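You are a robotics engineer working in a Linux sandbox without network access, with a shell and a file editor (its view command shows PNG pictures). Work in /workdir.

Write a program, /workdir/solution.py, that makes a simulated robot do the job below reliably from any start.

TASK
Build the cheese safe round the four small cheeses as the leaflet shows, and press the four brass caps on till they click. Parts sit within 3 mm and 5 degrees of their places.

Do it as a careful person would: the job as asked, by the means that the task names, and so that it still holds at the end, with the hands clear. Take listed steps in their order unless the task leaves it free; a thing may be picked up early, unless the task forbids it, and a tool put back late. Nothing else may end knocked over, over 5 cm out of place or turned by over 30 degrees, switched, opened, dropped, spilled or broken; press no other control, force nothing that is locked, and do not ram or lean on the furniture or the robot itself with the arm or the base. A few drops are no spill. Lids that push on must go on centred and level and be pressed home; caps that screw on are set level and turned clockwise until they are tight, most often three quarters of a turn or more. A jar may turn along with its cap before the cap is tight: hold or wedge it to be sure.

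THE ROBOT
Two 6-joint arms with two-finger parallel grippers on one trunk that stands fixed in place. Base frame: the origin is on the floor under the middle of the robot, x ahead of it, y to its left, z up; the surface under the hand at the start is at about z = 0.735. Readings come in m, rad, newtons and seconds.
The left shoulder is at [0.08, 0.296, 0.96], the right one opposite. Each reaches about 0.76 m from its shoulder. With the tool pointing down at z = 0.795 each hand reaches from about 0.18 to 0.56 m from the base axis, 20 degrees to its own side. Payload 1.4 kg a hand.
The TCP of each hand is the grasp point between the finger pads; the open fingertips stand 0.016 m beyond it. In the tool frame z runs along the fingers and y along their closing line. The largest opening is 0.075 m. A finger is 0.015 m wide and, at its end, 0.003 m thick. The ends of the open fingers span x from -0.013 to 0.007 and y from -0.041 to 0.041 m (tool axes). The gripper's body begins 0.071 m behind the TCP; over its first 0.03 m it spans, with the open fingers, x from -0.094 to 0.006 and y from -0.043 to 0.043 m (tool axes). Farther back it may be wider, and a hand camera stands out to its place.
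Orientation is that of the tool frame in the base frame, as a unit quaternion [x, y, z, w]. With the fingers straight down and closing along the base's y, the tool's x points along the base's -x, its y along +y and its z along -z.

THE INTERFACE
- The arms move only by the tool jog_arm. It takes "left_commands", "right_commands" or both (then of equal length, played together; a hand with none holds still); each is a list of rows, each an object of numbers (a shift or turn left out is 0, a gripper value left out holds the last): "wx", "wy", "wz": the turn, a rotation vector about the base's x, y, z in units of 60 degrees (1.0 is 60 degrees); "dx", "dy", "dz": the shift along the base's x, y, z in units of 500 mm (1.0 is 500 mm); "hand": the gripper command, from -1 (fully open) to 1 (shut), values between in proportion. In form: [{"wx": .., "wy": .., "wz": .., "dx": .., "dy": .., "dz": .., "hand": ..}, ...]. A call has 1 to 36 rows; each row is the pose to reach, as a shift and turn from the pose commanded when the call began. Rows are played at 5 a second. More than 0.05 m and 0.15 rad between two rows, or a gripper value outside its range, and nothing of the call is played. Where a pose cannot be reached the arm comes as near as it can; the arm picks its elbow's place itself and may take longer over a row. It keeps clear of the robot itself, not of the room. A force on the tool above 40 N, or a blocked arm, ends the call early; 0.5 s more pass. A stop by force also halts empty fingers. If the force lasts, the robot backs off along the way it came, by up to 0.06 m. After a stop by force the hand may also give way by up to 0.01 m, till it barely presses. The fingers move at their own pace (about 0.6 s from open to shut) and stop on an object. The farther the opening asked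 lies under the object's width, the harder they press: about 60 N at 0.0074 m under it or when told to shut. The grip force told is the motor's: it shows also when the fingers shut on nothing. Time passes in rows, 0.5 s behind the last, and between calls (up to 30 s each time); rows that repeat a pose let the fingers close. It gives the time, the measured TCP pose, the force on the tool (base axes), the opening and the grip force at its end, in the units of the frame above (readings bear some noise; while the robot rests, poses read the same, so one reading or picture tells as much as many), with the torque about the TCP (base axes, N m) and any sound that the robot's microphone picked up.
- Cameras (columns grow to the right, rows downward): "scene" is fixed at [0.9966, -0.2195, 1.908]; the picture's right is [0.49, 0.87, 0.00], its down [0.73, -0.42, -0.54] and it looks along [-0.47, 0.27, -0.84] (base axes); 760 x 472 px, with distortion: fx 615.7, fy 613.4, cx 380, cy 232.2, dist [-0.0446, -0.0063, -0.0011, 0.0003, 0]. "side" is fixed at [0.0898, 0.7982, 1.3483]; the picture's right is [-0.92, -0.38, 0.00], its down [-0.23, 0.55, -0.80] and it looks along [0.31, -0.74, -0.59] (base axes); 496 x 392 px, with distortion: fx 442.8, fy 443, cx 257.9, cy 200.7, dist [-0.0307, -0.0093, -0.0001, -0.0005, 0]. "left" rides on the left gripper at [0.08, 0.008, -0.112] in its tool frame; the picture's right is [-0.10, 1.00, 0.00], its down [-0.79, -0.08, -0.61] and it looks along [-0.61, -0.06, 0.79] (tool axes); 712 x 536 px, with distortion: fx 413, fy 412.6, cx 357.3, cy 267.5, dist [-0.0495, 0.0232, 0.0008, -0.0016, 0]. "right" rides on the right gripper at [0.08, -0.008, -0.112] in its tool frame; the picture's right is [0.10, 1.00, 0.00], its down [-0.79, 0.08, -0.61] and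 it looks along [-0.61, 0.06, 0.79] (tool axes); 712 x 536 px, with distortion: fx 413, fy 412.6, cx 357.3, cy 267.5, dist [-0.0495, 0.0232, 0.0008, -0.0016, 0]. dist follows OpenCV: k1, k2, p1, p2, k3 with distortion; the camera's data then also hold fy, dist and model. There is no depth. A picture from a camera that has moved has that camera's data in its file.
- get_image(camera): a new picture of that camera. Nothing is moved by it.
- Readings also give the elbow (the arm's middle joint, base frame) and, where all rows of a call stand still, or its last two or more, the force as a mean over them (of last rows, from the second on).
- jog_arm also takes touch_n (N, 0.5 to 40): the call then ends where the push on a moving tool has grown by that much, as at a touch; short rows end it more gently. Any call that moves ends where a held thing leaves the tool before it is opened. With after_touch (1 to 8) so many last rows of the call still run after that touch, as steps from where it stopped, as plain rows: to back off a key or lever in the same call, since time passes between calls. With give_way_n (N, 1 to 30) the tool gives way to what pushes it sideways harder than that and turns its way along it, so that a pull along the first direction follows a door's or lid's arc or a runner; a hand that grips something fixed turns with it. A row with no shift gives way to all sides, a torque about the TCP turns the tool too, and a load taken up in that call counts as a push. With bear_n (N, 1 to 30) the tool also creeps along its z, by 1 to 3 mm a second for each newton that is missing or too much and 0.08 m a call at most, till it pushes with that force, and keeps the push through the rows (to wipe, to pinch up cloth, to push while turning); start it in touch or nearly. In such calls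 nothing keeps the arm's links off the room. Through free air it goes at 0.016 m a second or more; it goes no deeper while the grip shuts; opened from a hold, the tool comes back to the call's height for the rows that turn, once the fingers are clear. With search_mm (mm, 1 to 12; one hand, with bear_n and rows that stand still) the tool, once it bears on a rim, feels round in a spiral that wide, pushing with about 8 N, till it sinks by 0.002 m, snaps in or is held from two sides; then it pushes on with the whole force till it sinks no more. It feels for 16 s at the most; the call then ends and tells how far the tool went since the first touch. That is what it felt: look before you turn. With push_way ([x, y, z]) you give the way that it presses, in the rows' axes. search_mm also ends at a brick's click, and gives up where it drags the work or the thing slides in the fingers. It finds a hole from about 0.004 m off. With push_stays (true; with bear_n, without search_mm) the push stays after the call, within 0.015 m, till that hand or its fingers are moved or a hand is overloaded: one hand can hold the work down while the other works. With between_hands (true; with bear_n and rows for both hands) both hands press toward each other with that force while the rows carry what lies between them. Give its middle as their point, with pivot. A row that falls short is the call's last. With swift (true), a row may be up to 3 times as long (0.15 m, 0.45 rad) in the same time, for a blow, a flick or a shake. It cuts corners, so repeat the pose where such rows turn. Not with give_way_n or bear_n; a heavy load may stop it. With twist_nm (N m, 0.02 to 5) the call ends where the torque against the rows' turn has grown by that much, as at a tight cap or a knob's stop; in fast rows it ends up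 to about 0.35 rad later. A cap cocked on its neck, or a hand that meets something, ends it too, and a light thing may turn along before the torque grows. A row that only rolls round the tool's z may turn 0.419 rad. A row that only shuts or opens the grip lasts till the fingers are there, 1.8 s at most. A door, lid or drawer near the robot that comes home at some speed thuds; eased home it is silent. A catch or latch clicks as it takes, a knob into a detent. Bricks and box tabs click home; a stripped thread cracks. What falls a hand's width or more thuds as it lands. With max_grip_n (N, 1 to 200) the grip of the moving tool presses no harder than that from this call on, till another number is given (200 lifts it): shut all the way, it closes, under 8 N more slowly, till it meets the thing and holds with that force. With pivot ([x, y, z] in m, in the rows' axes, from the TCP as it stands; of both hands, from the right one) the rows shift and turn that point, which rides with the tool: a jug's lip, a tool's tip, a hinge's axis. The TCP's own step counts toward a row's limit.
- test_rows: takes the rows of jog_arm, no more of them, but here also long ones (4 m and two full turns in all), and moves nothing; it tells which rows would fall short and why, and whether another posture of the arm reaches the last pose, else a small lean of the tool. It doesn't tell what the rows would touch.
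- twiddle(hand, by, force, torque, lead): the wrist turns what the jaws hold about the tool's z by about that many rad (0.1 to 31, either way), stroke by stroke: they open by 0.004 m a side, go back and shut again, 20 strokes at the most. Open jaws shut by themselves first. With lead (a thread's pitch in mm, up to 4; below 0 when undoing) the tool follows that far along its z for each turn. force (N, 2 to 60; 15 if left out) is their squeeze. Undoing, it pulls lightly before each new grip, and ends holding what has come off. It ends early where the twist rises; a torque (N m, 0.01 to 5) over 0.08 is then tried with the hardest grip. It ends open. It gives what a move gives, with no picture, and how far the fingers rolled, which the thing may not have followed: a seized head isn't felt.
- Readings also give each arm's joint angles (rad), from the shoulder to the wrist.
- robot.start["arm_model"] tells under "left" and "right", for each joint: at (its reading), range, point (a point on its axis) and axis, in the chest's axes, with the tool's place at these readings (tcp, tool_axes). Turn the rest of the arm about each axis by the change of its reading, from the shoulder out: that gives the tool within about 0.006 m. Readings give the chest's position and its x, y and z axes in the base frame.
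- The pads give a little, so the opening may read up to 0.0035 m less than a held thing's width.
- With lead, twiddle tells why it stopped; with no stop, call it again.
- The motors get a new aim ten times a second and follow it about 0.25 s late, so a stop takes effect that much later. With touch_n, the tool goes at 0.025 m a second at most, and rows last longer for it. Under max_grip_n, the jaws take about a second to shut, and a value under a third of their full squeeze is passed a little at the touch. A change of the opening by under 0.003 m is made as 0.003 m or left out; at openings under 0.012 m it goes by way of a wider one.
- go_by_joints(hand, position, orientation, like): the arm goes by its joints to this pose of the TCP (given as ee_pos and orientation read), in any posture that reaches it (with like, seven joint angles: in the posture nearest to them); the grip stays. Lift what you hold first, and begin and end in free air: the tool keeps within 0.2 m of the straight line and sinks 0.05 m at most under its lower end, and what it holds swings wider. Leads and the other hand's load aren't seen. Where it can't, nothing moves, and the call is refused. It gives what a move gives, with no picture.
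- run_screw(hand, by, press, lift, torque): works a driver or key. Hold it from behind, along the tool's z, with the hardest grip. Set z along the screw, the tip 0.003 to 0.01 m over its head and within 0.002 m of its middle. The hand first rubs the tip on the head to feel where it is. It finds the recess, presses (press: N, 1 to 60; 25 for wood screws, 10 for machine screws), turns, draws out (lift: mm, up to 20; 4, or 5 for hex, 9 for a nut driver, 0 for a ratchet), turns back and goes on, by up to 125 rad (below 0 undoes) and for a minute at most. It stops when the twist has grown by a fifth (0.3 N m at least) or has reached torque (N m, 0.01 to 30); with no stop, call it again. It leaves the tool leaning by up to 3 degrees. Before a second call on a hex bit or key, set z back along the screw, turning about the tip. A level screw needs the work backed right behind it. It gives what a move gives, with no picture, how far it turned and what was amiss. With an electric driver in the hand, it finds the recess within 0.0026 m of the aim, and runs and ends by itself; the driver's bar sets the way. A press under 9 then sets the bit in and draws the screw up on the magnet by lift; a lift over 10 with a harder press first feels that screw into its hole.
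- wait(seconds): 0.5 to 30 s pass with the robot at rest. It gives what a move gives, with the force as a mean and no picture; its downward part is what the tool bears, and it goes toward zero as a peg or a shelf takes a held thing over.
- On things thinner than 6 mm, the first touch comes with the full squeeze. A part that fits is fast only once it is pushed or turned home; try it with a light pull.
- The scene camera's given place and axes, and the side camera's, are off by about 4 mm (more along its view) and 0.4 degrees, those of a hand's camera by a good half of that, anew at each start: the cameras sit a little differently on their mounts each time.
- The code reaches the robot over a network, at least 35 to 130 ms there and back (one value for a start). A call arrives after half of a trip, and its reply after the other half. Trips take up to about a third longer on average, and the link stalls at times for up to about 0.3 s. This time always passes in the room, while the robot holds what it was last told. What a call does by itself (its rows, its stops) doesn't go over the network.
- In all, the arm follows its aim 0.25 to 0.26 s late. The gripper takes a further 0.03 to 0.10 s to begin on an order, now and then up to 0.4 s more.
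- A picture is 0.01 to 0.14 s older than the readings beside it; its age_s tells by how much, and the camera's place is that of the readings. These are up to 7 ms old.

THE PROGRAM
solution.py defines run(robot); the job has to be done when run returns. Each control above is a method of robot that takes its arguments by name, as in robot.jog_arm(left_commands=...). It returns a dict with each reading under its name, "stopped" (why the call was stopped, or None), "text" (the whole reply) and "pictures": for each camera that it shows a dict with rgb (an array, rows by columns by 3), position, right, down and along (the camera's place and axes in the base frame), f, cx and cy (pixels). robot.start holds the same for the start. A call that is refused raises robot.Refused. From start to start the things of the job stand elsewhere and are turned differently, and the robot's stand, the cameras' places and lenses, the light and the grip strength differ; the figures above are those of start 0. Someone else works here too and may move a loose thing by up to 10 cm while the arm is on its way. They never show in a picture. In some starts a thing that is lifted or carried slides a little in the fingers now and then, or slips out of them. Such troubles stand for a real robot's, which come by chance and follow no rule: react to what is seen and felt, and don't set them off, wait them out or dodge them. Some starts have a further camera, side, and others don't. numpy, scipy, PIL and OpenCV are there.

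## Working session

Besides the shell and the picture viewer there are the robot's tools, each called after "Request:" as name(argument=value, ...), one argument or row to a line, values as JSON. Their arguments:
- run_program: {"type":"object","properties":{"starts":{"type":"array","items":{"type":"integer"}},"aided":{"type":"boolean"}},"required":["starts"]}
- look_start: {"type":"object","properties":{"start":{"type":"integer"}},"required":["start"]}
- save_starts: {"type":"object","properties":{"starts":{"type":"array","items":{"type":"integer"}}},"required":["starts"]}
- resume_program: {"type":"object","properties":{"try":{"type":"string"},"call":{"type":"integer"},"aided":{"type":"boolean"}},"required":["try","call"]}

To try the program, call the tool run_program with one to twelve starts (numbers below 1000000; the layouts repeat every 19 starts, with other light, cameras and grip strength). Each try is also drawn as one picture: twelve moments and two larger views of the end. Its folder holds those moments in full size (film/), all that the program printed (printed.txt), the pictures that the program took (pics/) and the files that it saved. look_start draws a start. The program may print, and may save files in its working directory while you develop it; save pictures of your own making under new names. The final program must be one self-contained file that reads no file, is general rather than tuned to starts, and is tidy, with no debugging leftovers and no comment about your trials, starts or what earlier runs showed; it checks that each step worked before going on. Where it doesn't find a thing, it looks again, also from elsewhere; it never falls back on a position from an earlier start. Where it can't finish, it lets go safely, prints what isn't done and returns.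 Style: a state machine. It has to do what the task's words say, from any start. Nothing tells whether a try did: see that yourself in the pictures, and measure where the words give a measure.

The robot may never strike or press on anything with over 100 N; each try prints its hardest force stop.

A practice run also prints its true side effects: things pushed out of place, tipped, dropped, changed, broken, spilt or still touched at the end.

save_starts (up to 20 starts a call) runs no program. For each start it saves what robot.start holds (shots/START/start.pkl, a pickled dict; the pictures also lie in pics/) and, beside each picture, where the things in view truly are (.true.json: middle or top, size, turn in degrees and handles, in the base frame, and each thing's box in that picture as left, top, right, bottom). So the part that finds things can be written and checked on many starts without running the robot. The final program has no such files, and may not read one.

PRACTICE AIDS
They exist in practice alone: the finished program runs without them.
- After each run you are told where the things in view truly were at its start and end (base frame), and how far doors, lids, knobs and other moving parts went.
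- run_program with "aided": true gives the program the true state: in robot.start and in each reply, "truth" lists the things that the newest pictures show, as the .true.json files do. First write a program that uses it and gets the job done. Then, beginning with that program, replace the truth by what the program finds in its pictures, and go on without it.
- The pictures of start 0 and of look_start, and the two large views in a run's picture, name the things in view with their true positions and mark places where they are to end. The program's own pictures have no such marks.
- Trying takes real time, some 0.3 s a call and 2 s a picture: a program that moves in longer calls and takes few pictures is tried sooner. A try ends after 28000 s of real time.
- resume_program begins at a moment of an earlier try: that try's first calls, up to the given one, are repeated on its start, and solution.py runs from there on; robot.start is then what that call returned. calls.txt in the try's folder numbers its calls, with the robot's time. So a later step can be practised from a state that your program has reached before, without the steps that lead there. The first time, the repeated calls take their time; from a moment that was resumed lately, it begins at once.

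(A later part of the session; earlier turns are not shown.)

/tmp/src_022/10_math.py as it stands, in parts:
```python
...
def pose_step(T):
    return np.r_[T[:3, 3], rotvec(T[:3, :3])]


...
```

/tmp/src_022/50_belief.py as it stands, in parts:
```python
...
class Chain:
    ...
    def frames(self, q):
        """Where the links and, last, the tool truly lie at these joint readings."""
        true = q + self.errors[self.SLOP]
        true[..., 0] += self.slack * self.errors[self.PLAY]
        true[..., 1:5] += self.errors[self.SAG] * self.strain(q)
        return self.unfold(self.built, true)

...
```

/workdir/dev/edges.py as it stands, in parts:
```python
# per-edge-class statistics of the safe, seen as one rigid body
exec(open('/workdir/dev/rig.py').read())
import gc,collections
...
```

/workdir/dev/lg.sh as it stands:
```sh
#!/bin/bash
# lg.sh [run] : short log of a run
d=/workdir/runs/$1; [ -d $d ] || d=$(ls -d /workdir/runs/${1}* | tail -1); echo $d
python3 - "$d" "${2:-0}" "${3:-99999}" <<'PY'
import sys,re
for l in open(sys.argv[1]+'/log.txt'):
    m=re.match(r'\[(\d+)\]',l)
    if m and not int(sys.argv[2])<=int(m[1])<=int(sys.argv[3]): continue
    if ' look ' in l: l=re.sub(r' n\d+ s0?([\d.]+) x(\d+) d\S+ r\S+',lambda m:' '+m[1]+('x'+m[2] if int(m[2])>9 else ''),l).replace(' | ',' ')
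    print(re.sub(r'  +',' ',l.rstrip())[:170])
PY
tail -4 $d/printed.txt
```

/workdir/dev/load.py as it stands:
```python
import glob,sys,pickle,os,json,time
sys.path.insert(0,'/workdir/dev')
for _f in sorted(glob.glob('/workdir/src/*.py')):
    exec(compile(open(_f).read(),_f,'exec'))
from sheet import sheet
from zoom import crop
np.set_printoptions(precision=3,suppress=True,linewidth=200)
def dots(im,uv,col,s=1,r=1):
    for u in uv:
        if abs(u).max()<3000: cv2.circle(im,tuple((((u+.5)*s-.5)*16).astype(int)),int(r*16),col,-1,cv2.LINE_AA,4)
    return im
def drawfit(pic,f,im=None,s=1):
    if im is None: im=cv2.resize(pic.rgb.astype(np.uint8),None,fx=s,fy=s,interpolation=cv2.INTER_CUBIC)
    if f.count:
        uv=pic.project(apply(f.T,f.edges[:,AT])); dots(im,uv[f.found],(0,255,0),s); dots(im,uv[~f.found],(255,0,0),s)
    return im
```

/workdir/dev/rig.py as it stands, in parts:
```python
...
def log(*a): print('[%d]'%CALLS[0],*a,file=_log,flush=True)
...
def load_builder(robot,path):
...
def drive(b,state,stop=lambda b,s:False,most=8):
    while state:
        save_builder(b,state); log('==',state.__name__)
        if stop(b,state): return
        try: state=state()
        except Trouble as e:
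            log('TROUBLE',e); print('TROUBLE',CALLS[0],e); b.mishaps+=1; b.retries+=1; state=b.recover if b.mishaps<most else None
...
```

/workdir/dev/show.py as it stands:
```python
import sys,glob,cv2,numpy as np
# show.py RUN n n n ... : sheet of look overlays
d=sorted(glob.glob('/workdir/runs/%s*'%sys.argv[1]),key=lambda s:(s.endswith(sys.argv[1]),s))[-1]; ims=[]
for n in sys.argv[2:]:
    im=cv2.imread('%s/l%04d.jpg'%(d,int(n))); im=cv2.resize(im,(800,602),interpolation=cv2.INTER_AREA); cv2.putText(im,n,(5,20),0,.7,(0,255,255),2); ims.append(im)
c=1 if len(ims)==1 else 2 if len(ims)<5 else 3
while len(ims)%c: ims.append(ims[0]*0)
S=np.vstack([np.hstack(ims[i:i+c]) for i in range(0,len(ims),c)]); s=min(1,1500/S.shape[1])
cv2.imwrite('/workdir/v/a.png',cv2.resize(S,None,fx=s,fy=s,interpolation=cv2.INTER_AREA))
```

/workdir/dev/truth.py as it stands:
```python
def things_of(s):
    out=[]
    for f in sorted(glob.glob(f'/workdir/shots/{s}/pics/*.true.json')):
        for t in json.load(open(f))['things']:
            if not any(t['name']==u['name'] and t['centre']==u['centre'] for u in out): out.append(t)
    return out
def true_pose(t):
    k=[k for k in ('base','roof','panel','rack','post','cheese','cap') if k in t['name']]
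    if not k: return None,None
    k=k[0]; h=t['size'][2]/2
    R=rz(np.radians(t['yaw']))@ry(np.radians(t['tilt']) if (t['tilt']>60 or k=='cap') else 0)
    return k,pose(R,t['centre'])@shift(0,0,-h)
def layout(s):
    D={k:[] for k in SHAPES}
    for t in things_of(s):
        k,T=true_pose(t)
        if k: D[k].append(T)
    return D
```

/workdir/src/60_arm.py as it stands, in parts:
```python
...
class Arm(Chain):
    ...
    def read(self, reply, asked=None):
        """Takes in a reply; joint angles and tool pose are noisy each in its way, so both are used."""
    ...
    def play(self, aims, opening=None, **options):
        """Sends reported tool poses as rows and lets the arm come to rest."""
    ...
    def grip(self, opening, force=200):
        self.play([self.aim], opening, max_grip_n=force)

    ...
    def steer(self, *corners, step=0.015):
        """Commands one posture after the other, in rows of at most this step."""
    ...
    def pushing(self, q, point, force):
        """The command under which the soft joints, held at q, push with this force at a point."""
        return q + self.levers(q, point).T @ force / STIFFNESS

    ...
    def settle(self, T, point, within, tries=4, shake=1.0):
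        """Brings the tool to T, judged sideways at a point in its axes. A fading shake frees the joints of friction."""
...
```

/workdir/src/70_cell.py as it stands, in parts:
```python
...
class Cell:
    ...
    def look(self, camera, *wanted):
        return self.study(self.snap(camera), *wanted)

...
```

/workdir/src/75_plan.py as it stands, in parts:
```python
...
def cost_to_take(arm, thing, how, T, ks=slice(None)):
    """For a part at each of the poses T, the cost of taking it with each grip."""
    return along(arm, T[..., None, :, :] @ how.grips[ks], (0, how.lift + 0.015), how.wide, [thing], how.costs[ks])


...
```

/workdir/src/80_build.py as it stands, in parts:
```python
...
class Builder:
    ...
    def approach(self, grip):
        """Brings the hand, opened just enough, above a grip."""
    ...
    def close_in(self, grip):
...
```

Request:
run_program(
  starts=[0,1,10,2],
  aided=true,
)

```text
start 0: the program ran to its end; ended at 1162 s after 646 calls; force stops 0; side effects: none; picture: runs/023_start0/film.png
truly, at the start (base frame, m): marble base middle [0.436, 0.126, 0.749], turned -87.0 degrees; grooved post middle [0.52, 0.434, 0.815], turned -74.0 degrees; grooved post middle [0.534, 0.384, 0.815], turned -74.0 degrees; grooved post middle [0.549, 0.334, 0.815], turned -74.0 degrees; grooved post middle [0.563, 0.285, 0.815], turned -74.0 degrees; slatted rack middle [0.519, -0.046, 0.759], turned 92.0 degrees; small round cheese middle [0.248, 0.254, 0.753], turned -24.0 degrees; small round cheese middle [0.248, 0.171, 0.752], turned 14.0 degrees; small round cheese middle [0.29, 0.104, 0.756], turned 52.0 degrees; small round cheese middle [0.279, 0.021, 0.756], turned 78.0 degrees; mesh panel middle [0.283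, 0.387, 0.794], turned -90.0 degrees; mesh panel middle [0.333, 0.387, 0.794], turned -90.0 degrees; mesh panel middle [0.383, 0.387, 0.794], turned -90.0 degrees; mesh panel middle [0.433, 0.387, 0.794], turned -90.0 degrees; green roof middle [0.335, -0.116, 0.759], turned -97.0 degrees; brass acorn cap middle [0.529, -0.157, 0.744], turned 120.0 degrees
truly, at the end (base frame, m): marble base middle [0.436, 0.126, 0.749], turned -87.0 degrees; grooved post middle [0.501, 0.2, 0.821], turned 94.0 degrees; grooved post middle [0.369, 0.053, 0.821], turned -87.0 degrees; grooved post middle [0.509, 0.06, 0.821], turned 3.0 degrees; grooved post middle [0.361, 0.193, 0.821], turned -87.0 degrees; slatted rack middle [0.436, 0.126, 0.781], turned 94.0 degrees; small round cheese middle [0.468, 0.1, 0.78], turned -32.0 degrees; small round cheese middle [0.464, 0.16, 0.78], turned 95.0 degrees; small round cheese middle [0.409, 0.093, 0.78], turned -19.0 degrees; small round cheese middle [0.402, 0.155, 0.78], turned 99.0 degrees; mesh panel middle [0.365, 0.123, 0.817], turned 93.0 degrees; mesh panel middle [0.431, 0.196, 0.817], turned -177.0 degrees; mesh panel middle [0.505, 0.13, 0.817], turned 93.0 degrees; mesh panel middle [0.439, 0.056, 0.817], turned -177.0 degrees; green roof middle [0.435, 0.127, 0.898], turned -87.0 degrees; brass acorn cap middle [0.501, 0.2, 0.897], turned 121.0 degrees
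TROUBLE 119 right hand out of reach, approached as far as the arm can
TROUBLE 308 no free path
TROUBLE 374 the panel rests on a post
TROUBLE 481 the panel rests on a post
TROUBLE 598 the cap did not click
TROUBLE 614 the cap did not click
TROUBLE 630 the cap did not click
TROUBLE 646 the cap did not click
646 1627 90

start 1: the program ran to its end; ended at 1348 s after 695 calls; force stops 0; side effects: none; picture: runs/023_start1/film.png
truly, at the start (base frame, m): marble base middle [0.435, 0.042, 0.749], turned -91.0 degrees; grooved post middle [0.526, 0.342, 0.815], turned -91.0 degrees; grooved post middle [0.525, 0.29, 0.815], turned -91.0 degrees; grooved post middle [0.524, 0.238, 0.815], turned -91.0 degrees; grooved post middle [0.523, 0.186, 0.815], turned -91.0 degrees; slatted rack middle [0.505, -0.149, 0.759], turned -95.0 degrees; small round cheese middle [0.283, 0.152, 0.756], turned 168.0 degrees; small round cheese middle [0.264, 0.089, 0.756], turned -21.0 degrees; small round cheese middle [0.262, 0.019, 0.756], turned 49.0 degrees; small round cheese middle [0.261, -0.051, 0.756], turned 119.0 degrees; mesh panel middle [0.299, 0.28, 0.794], turned -91.0 degrees; mesh panel middle [0.348, 0.279, 0.794], turned -91.0 degrees; mesh panel middle [0.398, 0.277, 0.794], turned -91.0 degrees; mesh panel middle [0.448, 0.276, 0.794], turned -91.0 degrees; green roof middle [0.325, -0.205, 0.759], turned -92.0 degrees; brass acorn cap middle [0.58, -0.053, 0.744], turned 95.0 degrees
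truly, at the end (base frame, m): marble base middle [0.435, 0.042, 0.749], turned -91.0 degrees; grooved post middle [0.363, -0.027, 0.821], turned 179.0 degrees; grooved post middle [0.366, 0.114, 0.821], turned -91.0 degrees; grooved post middle [0.507, 0.11, 0.821], turned -3.0 degrees; grooved post middle [0.503, -0.03, 0.821], turned -2.0 degrees; slatted rack middle [0.434, 0.042, 0.781], turned -92.0 degrees; small round cheese middle [0.465, 0.072, 0.78], turned -11.0 degrees; small round cheese middle [0.404, 0.014, 0.78], turned -57.0 degrees; small round cheese middle [0.404, 0.073, 0.78], turned 122.0 degrees; small round cheese middle [0.464, 0.011, 0.78], turned 163.0 degrees; mesh panel middle [0.505, 0.039, 0.817], turned -91.0 degrees; mesh panel middle [0.365, 0.043, 0.817], turned 89.0 degrees; mesh panel middle [0.436, 0.112, 0.817], turned 179.0 degrees; mesh panel middle [0.433, -0.028, 0.817], turned -1.0 degrees; green roof middle [0.435, 0.041, 0.898], turned -92.0 degrees; brass acorn cap middle [0.58, -0.053, 0.744], turned 95.0 degrees
TROUBLE 528 out of reach
TROUBLE 596 the cap did not click
TROUBLE 612 the cap did not click
TROUBLE 627 stopped in row 6 (right hand): the arm was blocked; the commanded pose is now the measured one
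TROUBLE 647 the cap did not click
TROUBLE 663 the cap did not click
TROUBLE 679 the cap did not click
TROUBLE 695 the cap did not click
695 1896 214

start 10: the program ran to its end; ended at 1342 s after 739 calls; force stops 0; side effects: none; picture: runs/023_start10/film.png
truly, at the start (base frame, m): marble base middle [0.432, 0.037, 0.749], turned -95.0 degrees; grooved post middle [0.527, 0.359, 0.815], turned -88.0 degrees; grooved post middle [0.528, 0.307, 0.815], turned -88.0 degrees; grooved post middle [0.53, 0.255, 0.815], turned -88.0 degrees; grooved post middle [0.532, 0.203, 0.815], turned -88.0 degrees; slatted rack middle [0.513, -0.167, 0.759], turned -95.0 degrees; small round cheese middle [0.351, 0.173, 0.748], turned -6.0 degrees; small round cheese middle [0.28, 0.082, 0.756], turned -20.0 degrees; small round cheese middle [0.28, 0.012, 0.756], turned 50.0 degrees; small round cheese middle [0.28, -0.058, 0.756], turned 120.0 degrees; mesh panel middle [0.283, 0.287, 0.794], turned -90.0 degrees; mesh panel middle [0.333, 0.287, 0.794], turned -90.0 degrees; mesh panel middle [0.383, 0.287, 0.794], turned -90.0 degrees; mesh panel middle [0.433, 0.287, 0.794], turned -90.0 degrees; green roof middle [0.35, -0.19, 0.759], turned -90.0 degrees; brass acorn cap middle [0.228, -0.127, 0.744], turned -156.0 degrees
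truly, at the end (base frame, m): marble base middle [0.432, 0.037, 0.749], turned -95.0 degrees; grooved post middle [0.355, -0.027, 0.821], turned 85.0 degrees; grooved post middle [0.368, 0.113, 0.821], turned -95.0 degrees; grooved post middle [0.508, 0.101, 0.821], turned -96.0 degrees; grooved post middle [0.496, -0.04, 0.821], turned -95.0 degrees; slatted rack middle [0.432, 0.036, 0.781], turned 85.0 degrees; small round cheese middle [0.465, 0.064, 0.78], turned 125.0 degrees; small round cheese middle [0.459, 0.004, 0.78], turned 156.0 degrees; small round cheese middle [0.4, 0.008, 0.78], turned -1.0 degrees; small round cheese middle [0.404, 0.069, 0.78], turned 143.0 degrees; mesh panel middle [0.502, 0.031, 0.817], turned -95.0 degrees; mesh panel middle [0.437, 0.107, 0.817], turned 175.0 degrees; mesh panel middle [0.362, 0.043, 0.817], turned -95.0 degrees; mesh panel middle [0.425, -0.033, 0.817], turned -5.0 degrees; green roof middle [0.432, 0.037, 0.897], turned -95.0 degrees; brass acorn cap middle [0.228, -0.127, 0.744], turned -156.0 degrees
TROUBLE 627 the cap did not click
TROUBLE 643 the cap did not click
TROUBLE 659 the cap did not click
TROUBLE 675 the cap did not click
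TROUBLE 691 the cap did not click
TROUBLE 707 the cap did not click
TROUBLE 723 the cap did not click
TROUBLE 739 the cap did not click
739 1971 147

start 2: the program ran to its end; ended at 1300 s after 654 calls; force stops 0; side effects: none; picture: runs/023_start2/film.png
truly, at the start (base frame, m): marble base middle [0.481, 0.113, 0.749], turned -84.0 degrees; grooved post middle [0.578, 0.414, 0.815], turned -90.0 degrees; grooved post middle [0.579, 0.362, 0.815], turned -90.0 degrees; grooved post middle [0.579, 0.31, 0.815], turned -90.0 degrees; grooved post middle [0.579, 0.258, 0.815], turned -90.0 degrees; slatted rack middle [0.583, -0.072, 0.759], turned -86.0 degrees; small round cheese middle [0.629, 0.196, 0.748], turned 81.0 degrees; small round cheese middle [0.29, 0.213, 0.752], turned 36.0 degrees; small round cheese middle [0.33, 0.062, 0.756], turned 50.0 degrees; small round cheese middle [0.326, -0.088, 0.748], turned -2.0 degrees; mesh panel middle [0.353, 0.338, 0.794], turned -90.0 degrees; mesh panel middle [0.403, 0.338, 0.794], turned -90.0 degrees; mesh panel middle [0.453, 0.338, 0.794], turned -90.0 degrees; mesh panel middle [0.503, 0.338, 0.794], turned -90.0 degrees; green roof middle [0.398, -0.249, 0.759], turned -16.0 degrees; brass acorn cap middle [0.28, -0.028, 0.744], turned -12.0 degrees
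truly, at the end (base frame, m): marble base middle [0.481, 0.113, 0.749], turned -84.0 degrees; grooved post middle [0.558, 0.051, 0.821], turned -84.0 degrees; grooved post middle [0.419, 0.036, 0.821], turned -174.0 degrees; grooved post middle [0.543, 0.191, 0.821], turned -84.0 degrees; grooved post middle [0.403, 0.175, 0.821], turned -84.0 degrees; slatted rack middle [0.48, 0.113, 0.781], turned -83.0 degrees; small round cheese middle [0.446, 0.139, 0.78], turned 13.0 degrees; small round cheese middle [0.507, 0.146, 0.78], turned -140.0 degrees; small round cheese middle [0.514, 0.087, 0.78], turned -32.0 degrees; small round cheese middle [0.453, 0.079, 0.78], turned -2.0 degrees; mesh panel middle [0.489, 0.044, 0.817], turned -174.0 degrees; mesh panel middle [0.411, 0.106, 0.817], turned -84.0 degrees; mesh panel middle [0.55, 0.121, 0.817], turned 96.0 degrees; mesh panel middle [0.474, 0.183, 0.817], turned -174.0 degrees; green roof middle [0.482, 0.115, 0.898], turned 6.0 degrees; brass acorn cap middle [0.28, -0.028, 0.744], turned -12.0 degrees
TROUBLE 128 stopped in row 8 (left hand): the held thing left the tool; the commanded pose is now the measured one
TROUBLE 524 the panel rests on a post
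TROUBLE 553 the panel did not go down
TROUBLE 654 out of reach
TROUBLE 654 out of reach
TROUBLE 654 out of reach
TROUBLE 654 out of reach
TROUBLE 654 out of reach
654 1807 156
```

```bash
cd /workdir; dev/lg.sh 023_start0 545 614 | grep -v "look\|==" | cut -c1-140 | head -60; cat > dev/err.py <<'E'
import sys,re,glob,numpy as np,collections
# vision errors (aided logs) while lining up, by kind
S=collections.defaultdict(list)
for f in glob.glob('/workdir/runs/%s*/log.txt'%sys.argv[1]):
    kind=state=last=None
    for l in open(f):
        w=l.split()
        if len(w)>2 and w[1]=='move': kind=w[2]
        if len(w)>2 and w[1]=='==': state=w[2]
        m=re.search(r'ERR (\S+) (\S+) (\S+) yaw (\S+) tilt (\S+)/(\S+)',l)
        if m: last=[float(x) for x in m.groups()]
        if last and len(w)>1 and (w[1]=='miss' or w[1]=='==' and w[2]=='tuck'): S[kind].append(last); last=None
for k,v in S.items():
    A=np.array(v); A[:,4]-=A[:,5]; A=A[:,:5]; print(k,len(A),'mean',A.mean(0).round(1),'rms',np.sqrt((A**2).mean(0)).round(1),'max',np.abs(A).max(0).round(1))
E
python3 dev/err.py 023
```

```text
/workdir/runs/023_start0
[547] offset [-0.72 0.71 1.45 -0.29 0.45 0.03] ERR 0.4 -0.2 1.9 yaw 0.0 tilt 0.5/0.0
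[548] offset [-0.61 0.77 1.36 -0.28 0.39 -0.01] ERR 0.5 -0.2 1.9 yaw -0.0 tilt 0.5/0.0
[548] move cap left 3.3 [ 0.54 -0.17 0.74] [0.5 0.2 0.88] Place tilt 52 40 [-10.74 1.2 15.89] 0.005
[552] again cap [ 0.53 -0.16 0.74]
[552] found cap [ 0.53 -0.16 0.74] 1.31
[552] reach True True 1.0 1.4
[558] grasp miss [ 1.14 -1.45 2.3 ] opening 15.4 59.6
[560] in hand [ 2.66 0.13 1.38 -0.28 0.08 -0.6 ]
[563] offset [ 2.7 -1.54 36.22 -1.14 -1.03 -1.03] ERR 0.7 1.6 -2.8 yaw -0.0 tilt 1.5/1.0
[567] offset [ 0.48 -0.69 26.47 -0.37 -0.7 0.09] ERR 0.5 1.7 -0.5 yaw -0.0 tilt 0.8/2.0
[568] offset [-0.25 -0.29 25.81 0.58 0.98 0.08] ERR 0.1 1.9 -1.2 yaw -0.0 tilt 1.1/2.0
[570] offset [ 0.1 0.16 18.45 0.84 -0.05 0.12] ERR -0.1 1.3 -1.6 yaw -0.0 tilt 0.8/2.0
[571] offset [ 0.27 0.21 18.57 0.96 0.13 -0.29] ERR 0.1 1.4 -1.4 yaw -0.0 tilt 1.0/2.0
[571] miss [ 0.15 -0.58 0.01] 5.6
[572] nod [-0.28 -1.02 -4.57] [-3.18 -0.97 -0.06]
[573] press [ 0.42 -0.17 4.6 -0.14 0.06 0.12] [-0.63 -0.46 0.16]
[575] offset [ 0.35 0. 4.72 -0.14 -0.14 0.09] ERR 0.2 1.4 -1.3 yaw -0.0 tilt 0.2/1.0
[576] offset [ 0.32 0.03 4.71 0.03 0.06 -0.07] ERR 0.2 1.4 -1.3 yaw -0.0 tilt 0.1/1.0
[579] offset [ 0.09 0.18 2.93 0.57 0.12 -0.15] ERR 0.9 1.1 -0.1 yaw -0.0 tilt 0.6/0.0
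[580] offset [-0.17 0.29 2.68 0.8 -0.25 -0.2 ] ERR 0.6 1.2 -0.3 yaw -0.0 tilt 0.8/0.0
[580] clinch left 0.6532330910954608 10.000000000000012
[589] grasp miss [ 0.1 -0.61 -2.24] opening 16.8 59.8
[590] clinch 8 [-0.44 0.14 -2.07] [ 1.17 -0.45 8.46] False
[591] clinch 14 [-0.6 0.26 -3.26] [ 0.53 -0.56 12.43] False
[592] clinch 20 [-0.54 0.83 -5.26] [ 0.46 -0.43 18.49] False
[593] clinch 26 [-1.61 0.26 -7.33] [ 0.2 0.41 23.37] False
[594] clinch 31 [-2.3 0.15 -9.33] [ 0.28 0.6 26.68] False
[598] offset [ 0.27 0.03 0.72 0.72 -1.22 -1.44] ERR 0.8 0.9 -1.3 yaw -0.0 tilt 1.4/0.0
[598] TROUBLE the cap did not click
[598] clinch left 1.068859214574085 10.000000000000012
[605] grasp miss [ 0. 0.97 -1.45] opening 16.2 60.8
[606] clinch 8 [ 0.48 -0.69 -2.01] [-2.46 0.51 5.98] False
[607] clinch 14 [ 0.55 0.17 -3.37] [-0.7 -0.46 12.29] False
[608] clinch 20 [ 0.45 0.43 -4.46] [ 0.77 -0.87 18.3 ] False
[609] clinch 26 [-0.32 0.19 -6.51] [-0.41 -0.41 22.96] False
[610] clinch 31 [-1.51 0.94 -9.74] [-1.18 -0.04 26.13] False
[614] offset [-0.08 0.08 2.86 0.82 -0.74 -2.79] ERR 1.5 0.7 0.9 yaw -0.0 tilt 1.1/0.0
[614] TROUBLE the cap did not click
[614] clinch left 0.8722569997253949 10.000000000000012
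TROUBLE 614 the cap did not click
TROUBLE 630 the cap did not click
TROUBLE 646 the cap did not click
646 1627 90
rack 4 mean [-0.1 -0.4  0.4  0.1  0.4] rms [0.3 0.5 0.6 0.5 0.4] max [0.5 0.8 1.  0.8 0.5]
cheese 16 mean [ 0.2  0.1 -0.3  0.  -1.3] rms [0.4 0.7 0.5 0.  1.8] max [0.7 1.3 1.2 0.  3.8]
post 16 mean [ 0.2 -0.4  0.8  0.7  0. ] rms [0.6 0.7 0.9 1.  0.4] max [1.3 1.4 1.5 2.3 0.8]
panel 70 mean [ 0.7 -0.1  0.2  0.1 -0.3] rms [1.4 0.8 0.8 0.5 0.8] max [4.3 2.4 4.8 1.1 3.5]
roof 8 mean [ 1.2 -0.3  1.5 -0.1 -0.1] rms [1.3 0.5 1.6 0.3 0.4] max [1.9 0.9 2.2 0.8 0.5]
cap 3 mean [0.9 0.3 0.  0.1 0. ] rms [1.1 0.8 1.  0.1 0.7] max [1.8 1.4 1.4 0.2 1. ]
```

```bash
cd /workdir; ls runs/023_start0/b05[6-9]*; cat > solution.py <<'E'
exec(open('/workdir/dev/rig.py').read())
def run(robot):
    b,state=load_builder(robot,'023_start0/b0572.pkl')
    call=Arm.call; base=set()
    def spy(arm,control,**kw):
        r=call(arm,control,**kw)
        if not base: base.update(r); log(r['text'][:1500].replace('\n',' / '))
        t=[l for l in r['text'].split('\n') if not any(l.startswith(s) for s in('left_','right_','clock','chest'))]
        log('R',[k for k in r if k not in base],[l[:200] for l in t],[u['centre'] for u in r.get('truth',[]) if 'cap' in u['name']])
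        return r
    Arm.call=spy
    drive(b,state,most=1)
E
```

```text
runs/023_start0/b0560.pkl
runs/023_start0/b0568.pkl
runs/023_start0/b0572.pkl
runs/023_start0/b0576.pkl
runs/023_start0/b0578.pkl
runs/023_start0/b0580.pkl
runs/023_start0/b0598.pkl
```

Request:
resume_program(
  try="023_start0",
  call=572,
  aided=true,
)

```text
start 0: the program ran to its end; ended at 1093 s after 26 calls; force stops 0; side effects: none; picture: runs/024_start0/film.png
truly, at the start (base frame, m): marble base middle [0.436, 0.126, 0.749], turned -87.0 degrees; grooved post middle [0.52, 0.434, 0.815], turned -74.0 degrees; grooved post middle [0.534, 0.384, 0.815], turned -74.0 degrees; grooved post middle [0.549, 0.334, 0.815], turned -74.0 degrees; grooved post middle [0.563, 0.285, 0.815], turned -74.0 degrees; slatted rack middle [0.519, -0.046, 0.759], turned 92.0 degrees; small round cheese middle [0.248, 0.254, 0.753], turned -24.0 degrees; small round cheese middle [0.248, 0.171, 0.752], turned 14.0 degrees; small round cheese middle [0.29, 0.104, 0.756], turned 52.0 degrees; small round cheese middle [0.279, 0.021, 0.756], turned 78.0 degrees; mesh panel middle [0.283, 0.387, 0.794], turned -90.0 degrees; mesh panel middle [0.333, 0.387, 0.794], turned -90.0 degrees; mesh panel middle [0.383, 0.387, 0.794], turned -90.0 degrees; mesh panel middle [0.433, 0.387, 0.794], turned -90.0 degrees; green roof middle [0.335, -0.116, 0.759], turned -97.0 degrees; brass acorn cap middle [0.529, -0.157, 0.744], turned 120.0 degrees
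truly, at the end (base frame, m): marble base middle [0.436, 0.126, 0.749], turned -87.0 degrees; grooved post middle [0.501, 0.2, 0.821], turned 94.0 degrees; grooved post middle [0.369, 0.053, 0.821], turned -87.0 degrees; grooved post middle [0.509, 0.06, 0.821], turned 3.0 degrees; grooved post middle [0.361, 0.192, 0.821], turned -87.0 degrees; slatted rack middle [0.436, 0.126, 0.781], turned 94.0 degrees; small round cheese middle [0.468, 0.1, 0.78], turned -32.0 degrees; small round cheese middle [0.464, 0.16, 0.78], turned 95.0 degrees; small round cheese middle [0.409, 0.093, 0.78], turned -19.0 degrees; small round cheese middle [0.402, 0.155, 0.78], turned 99.0 degrees; mesh panel middle [0.365, 0.123, 0.817], turned 93.0 degrees; mesh panel middle [0.431, 0.196, 0.817], turned -177.0 degrees; mesh panel middle [0.505, 0.13, 0.817], turned 93.0 degrees; mesh panel middle [0.439, 0.056, 0.817], turned -177.0 degrees; green roof middle [0.435, 0.127, 0.898], turned -87.0 degrees; brass acorn cap middle [0.501, 0.2, 0.897], turned 120.0 degrees
TROUBLE 598 the cap did not click
```

```bash
cd /workdir; grep -v "look\|offset" runs/024_start0/log.txt | cut -c1-900 | head -40; python3 dev/show.py 024_start0 598 586
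```

```text
[572] == press_home
[573] clock: 1052.7 / left_ee_pos: [0.4941, 0.212, 0.9058] / left_orientation: [0.672, -0.653, 0.282, 0.203] / left_wrist_force: [-0.7, -0.3, 0.2] / left_mean force: [-1.68, -0.45, -0.07] / left_moment: [0.02, 0.04, 0.02] / left_opening: 0.0154 / left_grasp_force: 59.9 / left_joint angles: [-0.126, 0.654, 0.0, 1.529, 0.913, 0.86, 1.491] / left_elbow: [0.2389, 0.3229, 1.1688] / right_ee_pos: [0.4913, 0.0905, 0.9764] / right_orientation: [0.851, -0.162, 0.037, -0.498] / right_wrist_force: [-1.2, -1.2, -0.1] / right_mean force: [-0.72, -0.76, 0.09] / right_moment: [-0.02, 0.03, -0.01] / right_opening: 0.056 / right_grasp_force: 0.1 / right_joint angles: [0.646, 0.49, 0.0, 1.665, 0.052, 1.011, -1.831] / right_elbow: [0.1749, -0.2132, 1.1929] / left joints allow a turn about the tool's z of: [3.665, -0.524] / chest position: [-0.0001, 0.0, 0.9598] / chest axes: [[1.0, 0.0, 0.0], [0.0, 1.0, 0.
[573] R [] ["left joints allow a turn about the tool's z of: [3.665, -0.524]"] [[0.501, 0.199, 0.901]]
[573] press [ 0.55 -0.55  4.54 -0.06  0.15  0.38] [-1.68 -0.45 -0.07]
[574] R [] ["left joints allow a turn about the tool's z of: [3.665, -0.524]"] [[0.501, 0.199, 0.901]]
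[576] == release
[577] R [] ["left joints allow a turn about the tool's z of: [3.665, -0.524]"] [[0.502, 0.2, 0.898]]
[578] R [] ["left joints allow a turn about the tool's z of: [3.665, -0.524]"] [[0.502, 0.2, 0.898]]
[578] == inspect
[580] == choose
[580] == clinch
[580] clinch left 0.7674781949891544 10.000000000000012
[581] R ["right joints allow a turn about the tool's z of"] ["right joints allow a turn about the tool's z of: [2.094, -2.269]"] [[0.502, 0.2, 0.898]]
[582] R ["right joints allow a turn about the tool's z of"] ["right joints allow a turn about the tool's z of: [2.094, -2.269]"] [[0.502, 0.2, 0.898]]
[583] R [] ["left joints allow a turn about the tool's z of: [1.92, -2.094]"] [[0.502, 0.2, 0.898]]
[584] R [] ["left joints allow a turn about the tool's z of: [1.92, -2.094]"] [[0.502, 0.2, 0.898]]
[586] R [] ["left joints allow a turn about the tool's z of: [2.094, -2.094]"] [[0.502, 0.2, 0.898]]
[588] R [] ["left joints allow a turn about the tool's z of: [1.92, -2.094]"] [[0.502, 0.2, 0.898]]
[589] R [] ["left joints allow a turn about the tool's z of: [1.92, -2.094]"] [[0.501, 0.199, 0.899]]
[589] grasp miss [ 0.29 -0.43 -1.57] opening 16.8 59.8
[590] R [] ["left joints allow a turn about the tool's z of: [1.92, -2.094]"] [[0.501, 0.199, 0.898]]
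[590] clinch 8 [-0.31  0.1  -1.86] [ 2.05 -0.05  8.59] False
[591] R [] ["left joints allow a turn about the tool's z of: [2.094, -2.094]"] [[0.501, 0.199, 0.898]]
[591] clinch 14 [-0.67  0.19 -3.13] [-0.95  0.28 12.21] False
[592] R [] ["left joints allow a turn about the tool's z of: [2.094, -2.094]"] [[0.501, 0.2, 0.898]]
[592] clinch 20 [-0.72  0.51 -4.83] [-0.56  0.12 17.24] False
[593] R [] ["left joints allow a turn about the tool's z of: [2.094, -2.094]"] [[0.501, 0.2, 0.898]]
[593] clinch 26 [-0.97 -0.05 -6.34] [-2.26  0.7  22.53] False
[594] R [] ["left joints allow a turn about the tool's z of: [2.094, -2.094]"] [[0.501, 0.2, 0.897]]
[594] clinch 31 [-2.53  0.41 -9.07] [ 0.62  0.26 27.4 ] False
[595] R [] ["left joints allow a turn about the tool's z of: [1.92, -2.094]"] [[0.501, 0.2, 0.898]]
[596] R ['heard'] ["left joints allow a turn about the tool's z of: [1.92, -2.094]", 'heard: snap'] [[0.501, 0.2, 0.897]]
[597] R [] ["left joints allow a turn about the tool's z of: [1.92, -2.094]"] [[0.501, 0.2, 0.897]]
[598] TROUBLE the cap did not click[ WARN:0@0.017] global loadsave.cpp:275 findDecoder imread_('/workdir/runs/024_start0/l0586.jpg'): can't open/read file: check file path/integrity
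Traceback (most recent call last):
  File "/workdir/dev/show.py", line 5, in <module>
    im=cv2.imread('%s/l%04d.jpg'%(d,int(n))); im=cv2.resize(im,(800,602),interpolation=cv2.INTER_AREA); cv2.putText(im,n,(5,20),0,.7,(0,255,255),2); ims.append(im)
                                                 ~~~~~~~~~~^^^^^^^^^^^^^^^^^^^^^^^^^^^^^^^^^^^^^^^^^^^
cv2.error: OpenCV(4.12.0) /io/opencv/modules/imgproc/src/resize.cpp:4208: error: (-215:Assertion failed) !ssize.empty() in function 'resize'
```

View /workdir/v/a.png

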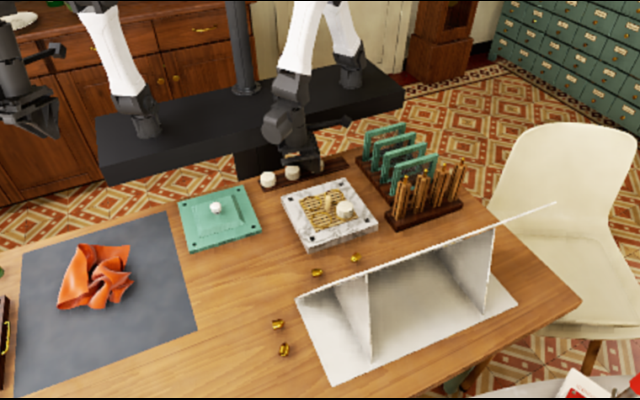

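```bash
cd /workdir; cat >> dev/rig.py <<'E'
_call=Arm.call
def spy(arm,control,**kw):
    r=_call(arm,control,**kw); arm.cell.last_truth=r.get('truth')
    if r.get('heard'): log('HEARD',r['heard'])
    return r
Arm.call=spy
E
cat > solution.py <<'E'
exec(open('/workdir/dev/rig.py').read())
def run(robot):
    b,state=load_builder(robot,'023_start0/b0572.pkl')
    drive(b,state,stop=lambda b,s:s==b.clinch,most=1)
    cell,thing,arm=b.cell,b.thing,b.arm; b.how=how=HANDLING['cap']
    cap=lambda:[(u['centre'],u['tilt']) for u in cell.last_truth if 'cap' in u['name']]
    log([u for u in cell.last_truth if 'cap' in u['name']])
    cost=cost_to_take(arm,thing,how,thing.T)+how.costs; grip=how.grips[cost.argmin()]
    b.approach(grip); cell.look(arm.side,thing); b.close_in(grip); q=arm.q
    for force in (8,14,20,26,31):
        arm.steer(arm.pushing(q,thing.T[:3,3],-force*UP),step=0.012)
        log('push',force,(arm.T-arm.frames(q)[-1])[:3,3]/MM,pose_step(inv(arm.frames(q)[-1])@arm.T)[3:]/DEG,arm.force,cap())
        arm.play([arm.aim]*10); log('waited',arm.force,cap())
        arm.steer(q,step=0.015); log('relaxed',arm.force,cap())
        arm.grip(how.ajar); log('opened',cap())
        arm.settle(thing.T@grip,np.zeros(3),1.5*MM,2,0.7); arm.grip(0,60); q=arm.q; log('shut',arm.opening,cap())
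    cell.look('right',thing)
E
```

```text
(no output)
```

Request:
resume_program(
  try="023_start0",
  call=572,
  aided=true,
)

```text
start 0: the program ran to its end; ended at 1141 s after 48 calls; force stops 0; side effects: safe cap0 is still touched; picture: runs/025_start0/film.png
truly, at the start (base frame, m): marble base middle [0.436, 0.126, 0.749], turned -87.0 degrees; grooved post middle [0.52, 0.434, 0.815], turned -74.0 degrees; grooved post middle [0.534, 0.384, 0.815], turned -74.0 degrees; grooved post middle [0.549, 0.334, 0.815], turned -74.0 degrees; grooved post middle [0.563, 0.285, 0.815], turned -74.0 degrees; slatted rack middle [0.519, -0.046, 0.759], turned 92.0 degrees; small round cheese middle [0.248, 0.254, 0.753], turned -24.0 degrees; small round cheese middle [0.248, 0.171, 0.752], turned 14.0 degrees; small round cheese middle [0.29, 0.104, 0.756], turned 52.0 degrees; small round cheese middle [0.279, 0.021, 0.756], turned 78.0 degrees; mesh panel middle [0.283, 0.387, 0.794], turned -90.0 degrees; mesh panel middle [0.333, 0.387, 0.794], turned -90.0 degrees; mesh panel middle [0.383, 0.387, 0.794], turned -90.0 degrees; mesh panel middle [0.433, 0.387, 0.794], turned -90.0 degrees; green roof middle [0.335, -0.116, 0.759], turned -97.0 degrees; brass acorn cap middle [0.529, -0.157, 0.744], turned 120.0 degrees
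truly, at the end (base frame, m): marble base middle [0.436, 0.126, 0.749], turned -87.0 degrees; grooved post middle [0.501, 0.199, 0.821], turned 94.0 degrees; grooved post middle [0.369, 0.053, 0.821], turned -87.0 degrees; grooved post middle [0.509, 0.06, 0.821], turned 3.0 degrees; grooved post middle [0.361, 0.192, 0.821], turned -87.0 degrees; slatted rack middle [0.436, 0.126, 0.781], turned 94.0 degrees; small round cheese middle [0.468, 0.1, 0.78], turned -32.0 degrees; small round cheese middle [0.464, 0.16, 0.78], turned 95.0 degrees; small round cheese middle [0.402, 0.155, 0.78], turned 99.0 degrees; mesh panel middle [0.365, 0.123, 0.817], turned 93.0 degrees; mesh panel middle [0.431, 0.196, 0.817], turned -177.0 degrees; mesh panel middle [0.505, 0.129, 0.817], turned 93.0 degrees; mesh panel middle [0.439, 0.056, 0.817], turned -177.0 degrees; green roof middle [0.435, 0.127, 0.898], turned -87.0 degrees; brass acorn cap middle [0.501, 0.199, 0.897], turned 117.0 degrees; brass acorn cap middle [0.486, -0.265, 0.744], turned 135.0 degrees
```

```bash
cd /workdir; grep -v "look\|offset" runs/025_start0/log.txt | cut -c1-260 | tail -32
```

```text
[576] == release
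[578] == inspect
[580] == choose
[580] == clinch
[580] [{'name': 'brass acorn cap', 'centre': [0.501, 0.2, 0.898], 'size': [0.018, 0.018, 0.024], 'yaw': 119.0, 'tilt': 0, 'foot_top_z': [0.886, 0.91]}]
[589] grasp miss [-0.01 -0.17 -2.31] opening 16.8 60.2
[590] push 8 [-0.46  0.38 -1.78] [-0.05  0.15 -0.06] [ 1.86 -0.14  8.02] [([0.501, 0.199, 0.898], 1)]
[591] waited [1.06 0.06 7.84] [([0.501, 0.199, 0.898], 1)]
[592] relaxed [-0.18  0.19  0.03] [([0.501, 0.199, 0.899], 1)]
[593] opened [([0.501, 0.199, 0.898], 0)]
[595] shut 0.0168 [([0.501, 0.199, 0.899], 0)]
[596] push 14 [-0.46  0.2  -3.27] [-0.19  0.45 -0.03] [ 1.03 -0.16 13.86] [([0.501, 0.199, 0.898], 0)]
[597] waited [ 1.18 -0.14 13.4 ] [([0.501, 0.199, 0.898], 0)]
[598] relaxed [1.42 0.08 0.52] [([0.501, 0.199, 0.899], 1)]
[599] opened [([0.501, 0.199, 0.898], 0)]
[601] shut 0.0165 [([0.501, 0.198, 0.899], 0)]
[602] HEARD snap
[602] push 20 [-0.89 -0.59 -5.16] [-0.05  0.44  0.07] [-0.86  0.81 17.91] [([0.501, 0.199, 0.897], 0)]
[603] waited [-0.38  0.62 17.81] [([0.501, 0.199, 0.897], 0)]
[604] relaxed [1.32 0.04 1.13] [([0.501, 0.199, 0.897], 0)]
[605] opened [([0.501, 0.2, 0.897], 0)]
[607] shut 0.0165 [([0.501, 0.198, 0.897], 1)]
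[608] push 26 [-2.45  0.43 -6.92] [-0.    0.85  0.  ] [ 1.83  0.12 23.93] [([0.501, 0.199, 0.897], 0)]
[609] waited [ 0.58  0.48 23.63] [([0.501, 0.199, 0.897], 0)]
[610] relaxed [-0.34  0.48  0.03] [([0.501, 0.199, 0.897], 0)]
[611] opened [([0.501, 0.2, 0.897], 0)]
[613] shut 0.0165 [([0.501, 0.198, 0.897], 1)]
[614] push 31 [-2.53  0.83 -9.75] [-0.12  1.27 -0.08] [-0.19  0.13 26.51] [([0.501, 0.199, 0.897], 0)]
[615] waited [-1.01  0.5  26.59] [([0.501, 0.199, 0.897], 0)]
[616] relaxed [ 0.1   0.38 -0.19] [([0.501, 0.199, 0.897], 0)]
[617] opened [([0.501, 0.2, 0.897], 0)]
[619] shut 0.0165 [([0.501, 0.199, 0.897], 1)]
```

```bash
cd /workdir; f(){ dev/lg.sh $1 $2 $3 | grep -v "^TROUBLE\|^/\|^[0-9]" | cut -c1-${4:-130}; echo; }; f 023_start0 114 122 | grep -v look; f 023_start0 305 310 | grep -v look; f 023_start0 355 375; f 023_start2 640 654 | head -24
```

```text
[114] reach True True 4.2 1.2
[114] == grasp
[119] TROUBLE right hand out of reach, approached as far as the arm can
[119] == recover
[121] == choose
[121] move cheese left 2.2 [0.25 0.25 0.74] [0.47 0.1 0.77] Place tilt 25 16 [ 0. 0. 24.] 0.0
[121] == reach

[306] grasp miss [-0.61 0.96 -0.23] opening 10.9 59.3
[308] in hand [ 0.75 0.24 0.24 0.17 -0.57 -0.13]
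[308] == carry
[308] TROUBLE no free path
[308] == recover
[308] == carry

[357] look left 0.1s base0 .90 panel3 .82
[357] offset [ -0.15 -0.59 139.16 -0.44 0.05 0.65] ERR 2.6 -0.2 -1.3 yaw -0.3 tilt 0.4/1.0
[360] look right 0.1s base0 .74 panel3 .88 rack0 .82
[360] offset [ -4.46 1.8 118.76 0.6 1.47 0.21] ERR 1.6 0.1 0.2 yaw 0.2 tilt 1.6/2.0
[361] look left 0.1s base0 .84 panel3 .82
[361] offset [ -4.62 1.42 118.85 0.63 1.49 0.23] ERR 1.4 -0.3 0.3 yaw 0.2 tilt 1.6/2.0
[361] == slot_in
[366] look right 0.1s base0 .88 panel3 .86 !roof0 .58 rack0 .82
[366] offset [ 2.62 -0.81 120.07 -0.41 -5.74 0.07] ERR 0.9 0.5 -0.7 yaw 0.1 tilt 5.8/6.0
[367] look left 0.1s base0 .84 panel3 .78
[367] offset [ 2.62 -1. 120.23 -0.4 -5.76 0.02] ERR 0.9 0.3 -0.5 yaw 0.0 tilt 5.8/6.0
[367] miss [ 0.64 -0.51 -0. ] 3.9
[368] nod [ 0.35 0.15 -4.94] [-0.41 0.48 0.21]
[371] look right 0.1s base0 .81 panel3 .88 roof0 .62
[371] offset [ -0.27 -1.51 108.76 -0.7 -5.58 0.02] ERR 1.1 -0.1 -0.0 yaw 0.1 tilt 5.6/6.0
[372] look left 0.1s base0 .80 panel3 .79
[372] offset [ -0.17 -1.26 108.69 -0.69 -5.57 0. ] ERR 1.3 0.1 -0.1 yaw 0.0 tilt 5.6/6.0
[372] miss [ 0.63 -0.67 0.01] 4.9
[373] nod [ 1.24 -1.47 -0.17] [-0.02 -0.41 1.54]
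[374] jiggle 109.52000343359484 [-1.63 1.1 1.59]
[374] TROUBLE the panel rests on a post
[374] == recover
[375] == carry

[641] look left 0.4s base0 .74x17 !roof0 .37x13 !roof0 .39x13 !roof0 .64 !roof0 .64
[641] offset [-5.25 3.94 24.03 1.83 1.32 0.09] ERR 1.1 0.5 1.5 yaw 0.1 tilt 2.3/0.0
[642] look right 0.2s roof0 .20 roof0 .20 roof0 .75 roof0 .75
[642] offset [-4.65 2.94 23.97 0.43 0.47 0.11] ERR 1.3 0.1 1.5 yaw 0.1 tilt 0.6/0.0
[642] == lower
[647] look left 0.7s roof0 .22x18 base0 .65 roof0 .20x18 roof0 .73 roof0 .75 base0 .66 base0 .74 base0 .75
[647] offset [-1.69 1.53 12.66 -2.28 -0.85 0.1 ] ERR 0.6 -0.8 2.1 yaw 0.1 tilt 2.4/2.0
[648] look right 0.3s roof0 .66 roof0 .66 roof0 .62 roof0 .60
[648] offset [-1.59 1.48 12.66 -2.2 -0.87 0.05] ERR 0.7 -0.9 2.1 yaw 0.1 tilt 2.4/2.0
[648] miss [-0.74 0.5 0.04] -10.3
[649] nod [-1.74 1.79 -6.38] [ 1.07 0.96 -2.3 ]
[649] == press_home
[650] press [-3.41 5.03 -2.43 1.32 0.79 -0.08] [-1.71 -0.77 7.89]
[652] look left 0.5s roof0 .70x18 base0 .34 roof0 .70x18 roof0 .70 roof0 .71 base0 .35 base0 .81
[652] offset [-0.77 -1.37 1.88 -0.17 0.16 -0.01] ERR -2.5 0.9 1.4 yaw -0.0 tilt 0.2/0.0
[653] look right 0.3s roof0 .43 roof0 .41 roof0 .66 roof0 .62
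[653] offset [-2.27 1.43 1.44 -0.13 0.01 -0.34] ERR -4.0 3.7 0.9 yaw -0.3 tilt 0.1/0.0
[653] == release
[654] TROUBLE out of reach
[654] == recover
[654] TROUBLE out of reach
[654] == recover
[654] TROUBLE out of reach
[654] == recover
```

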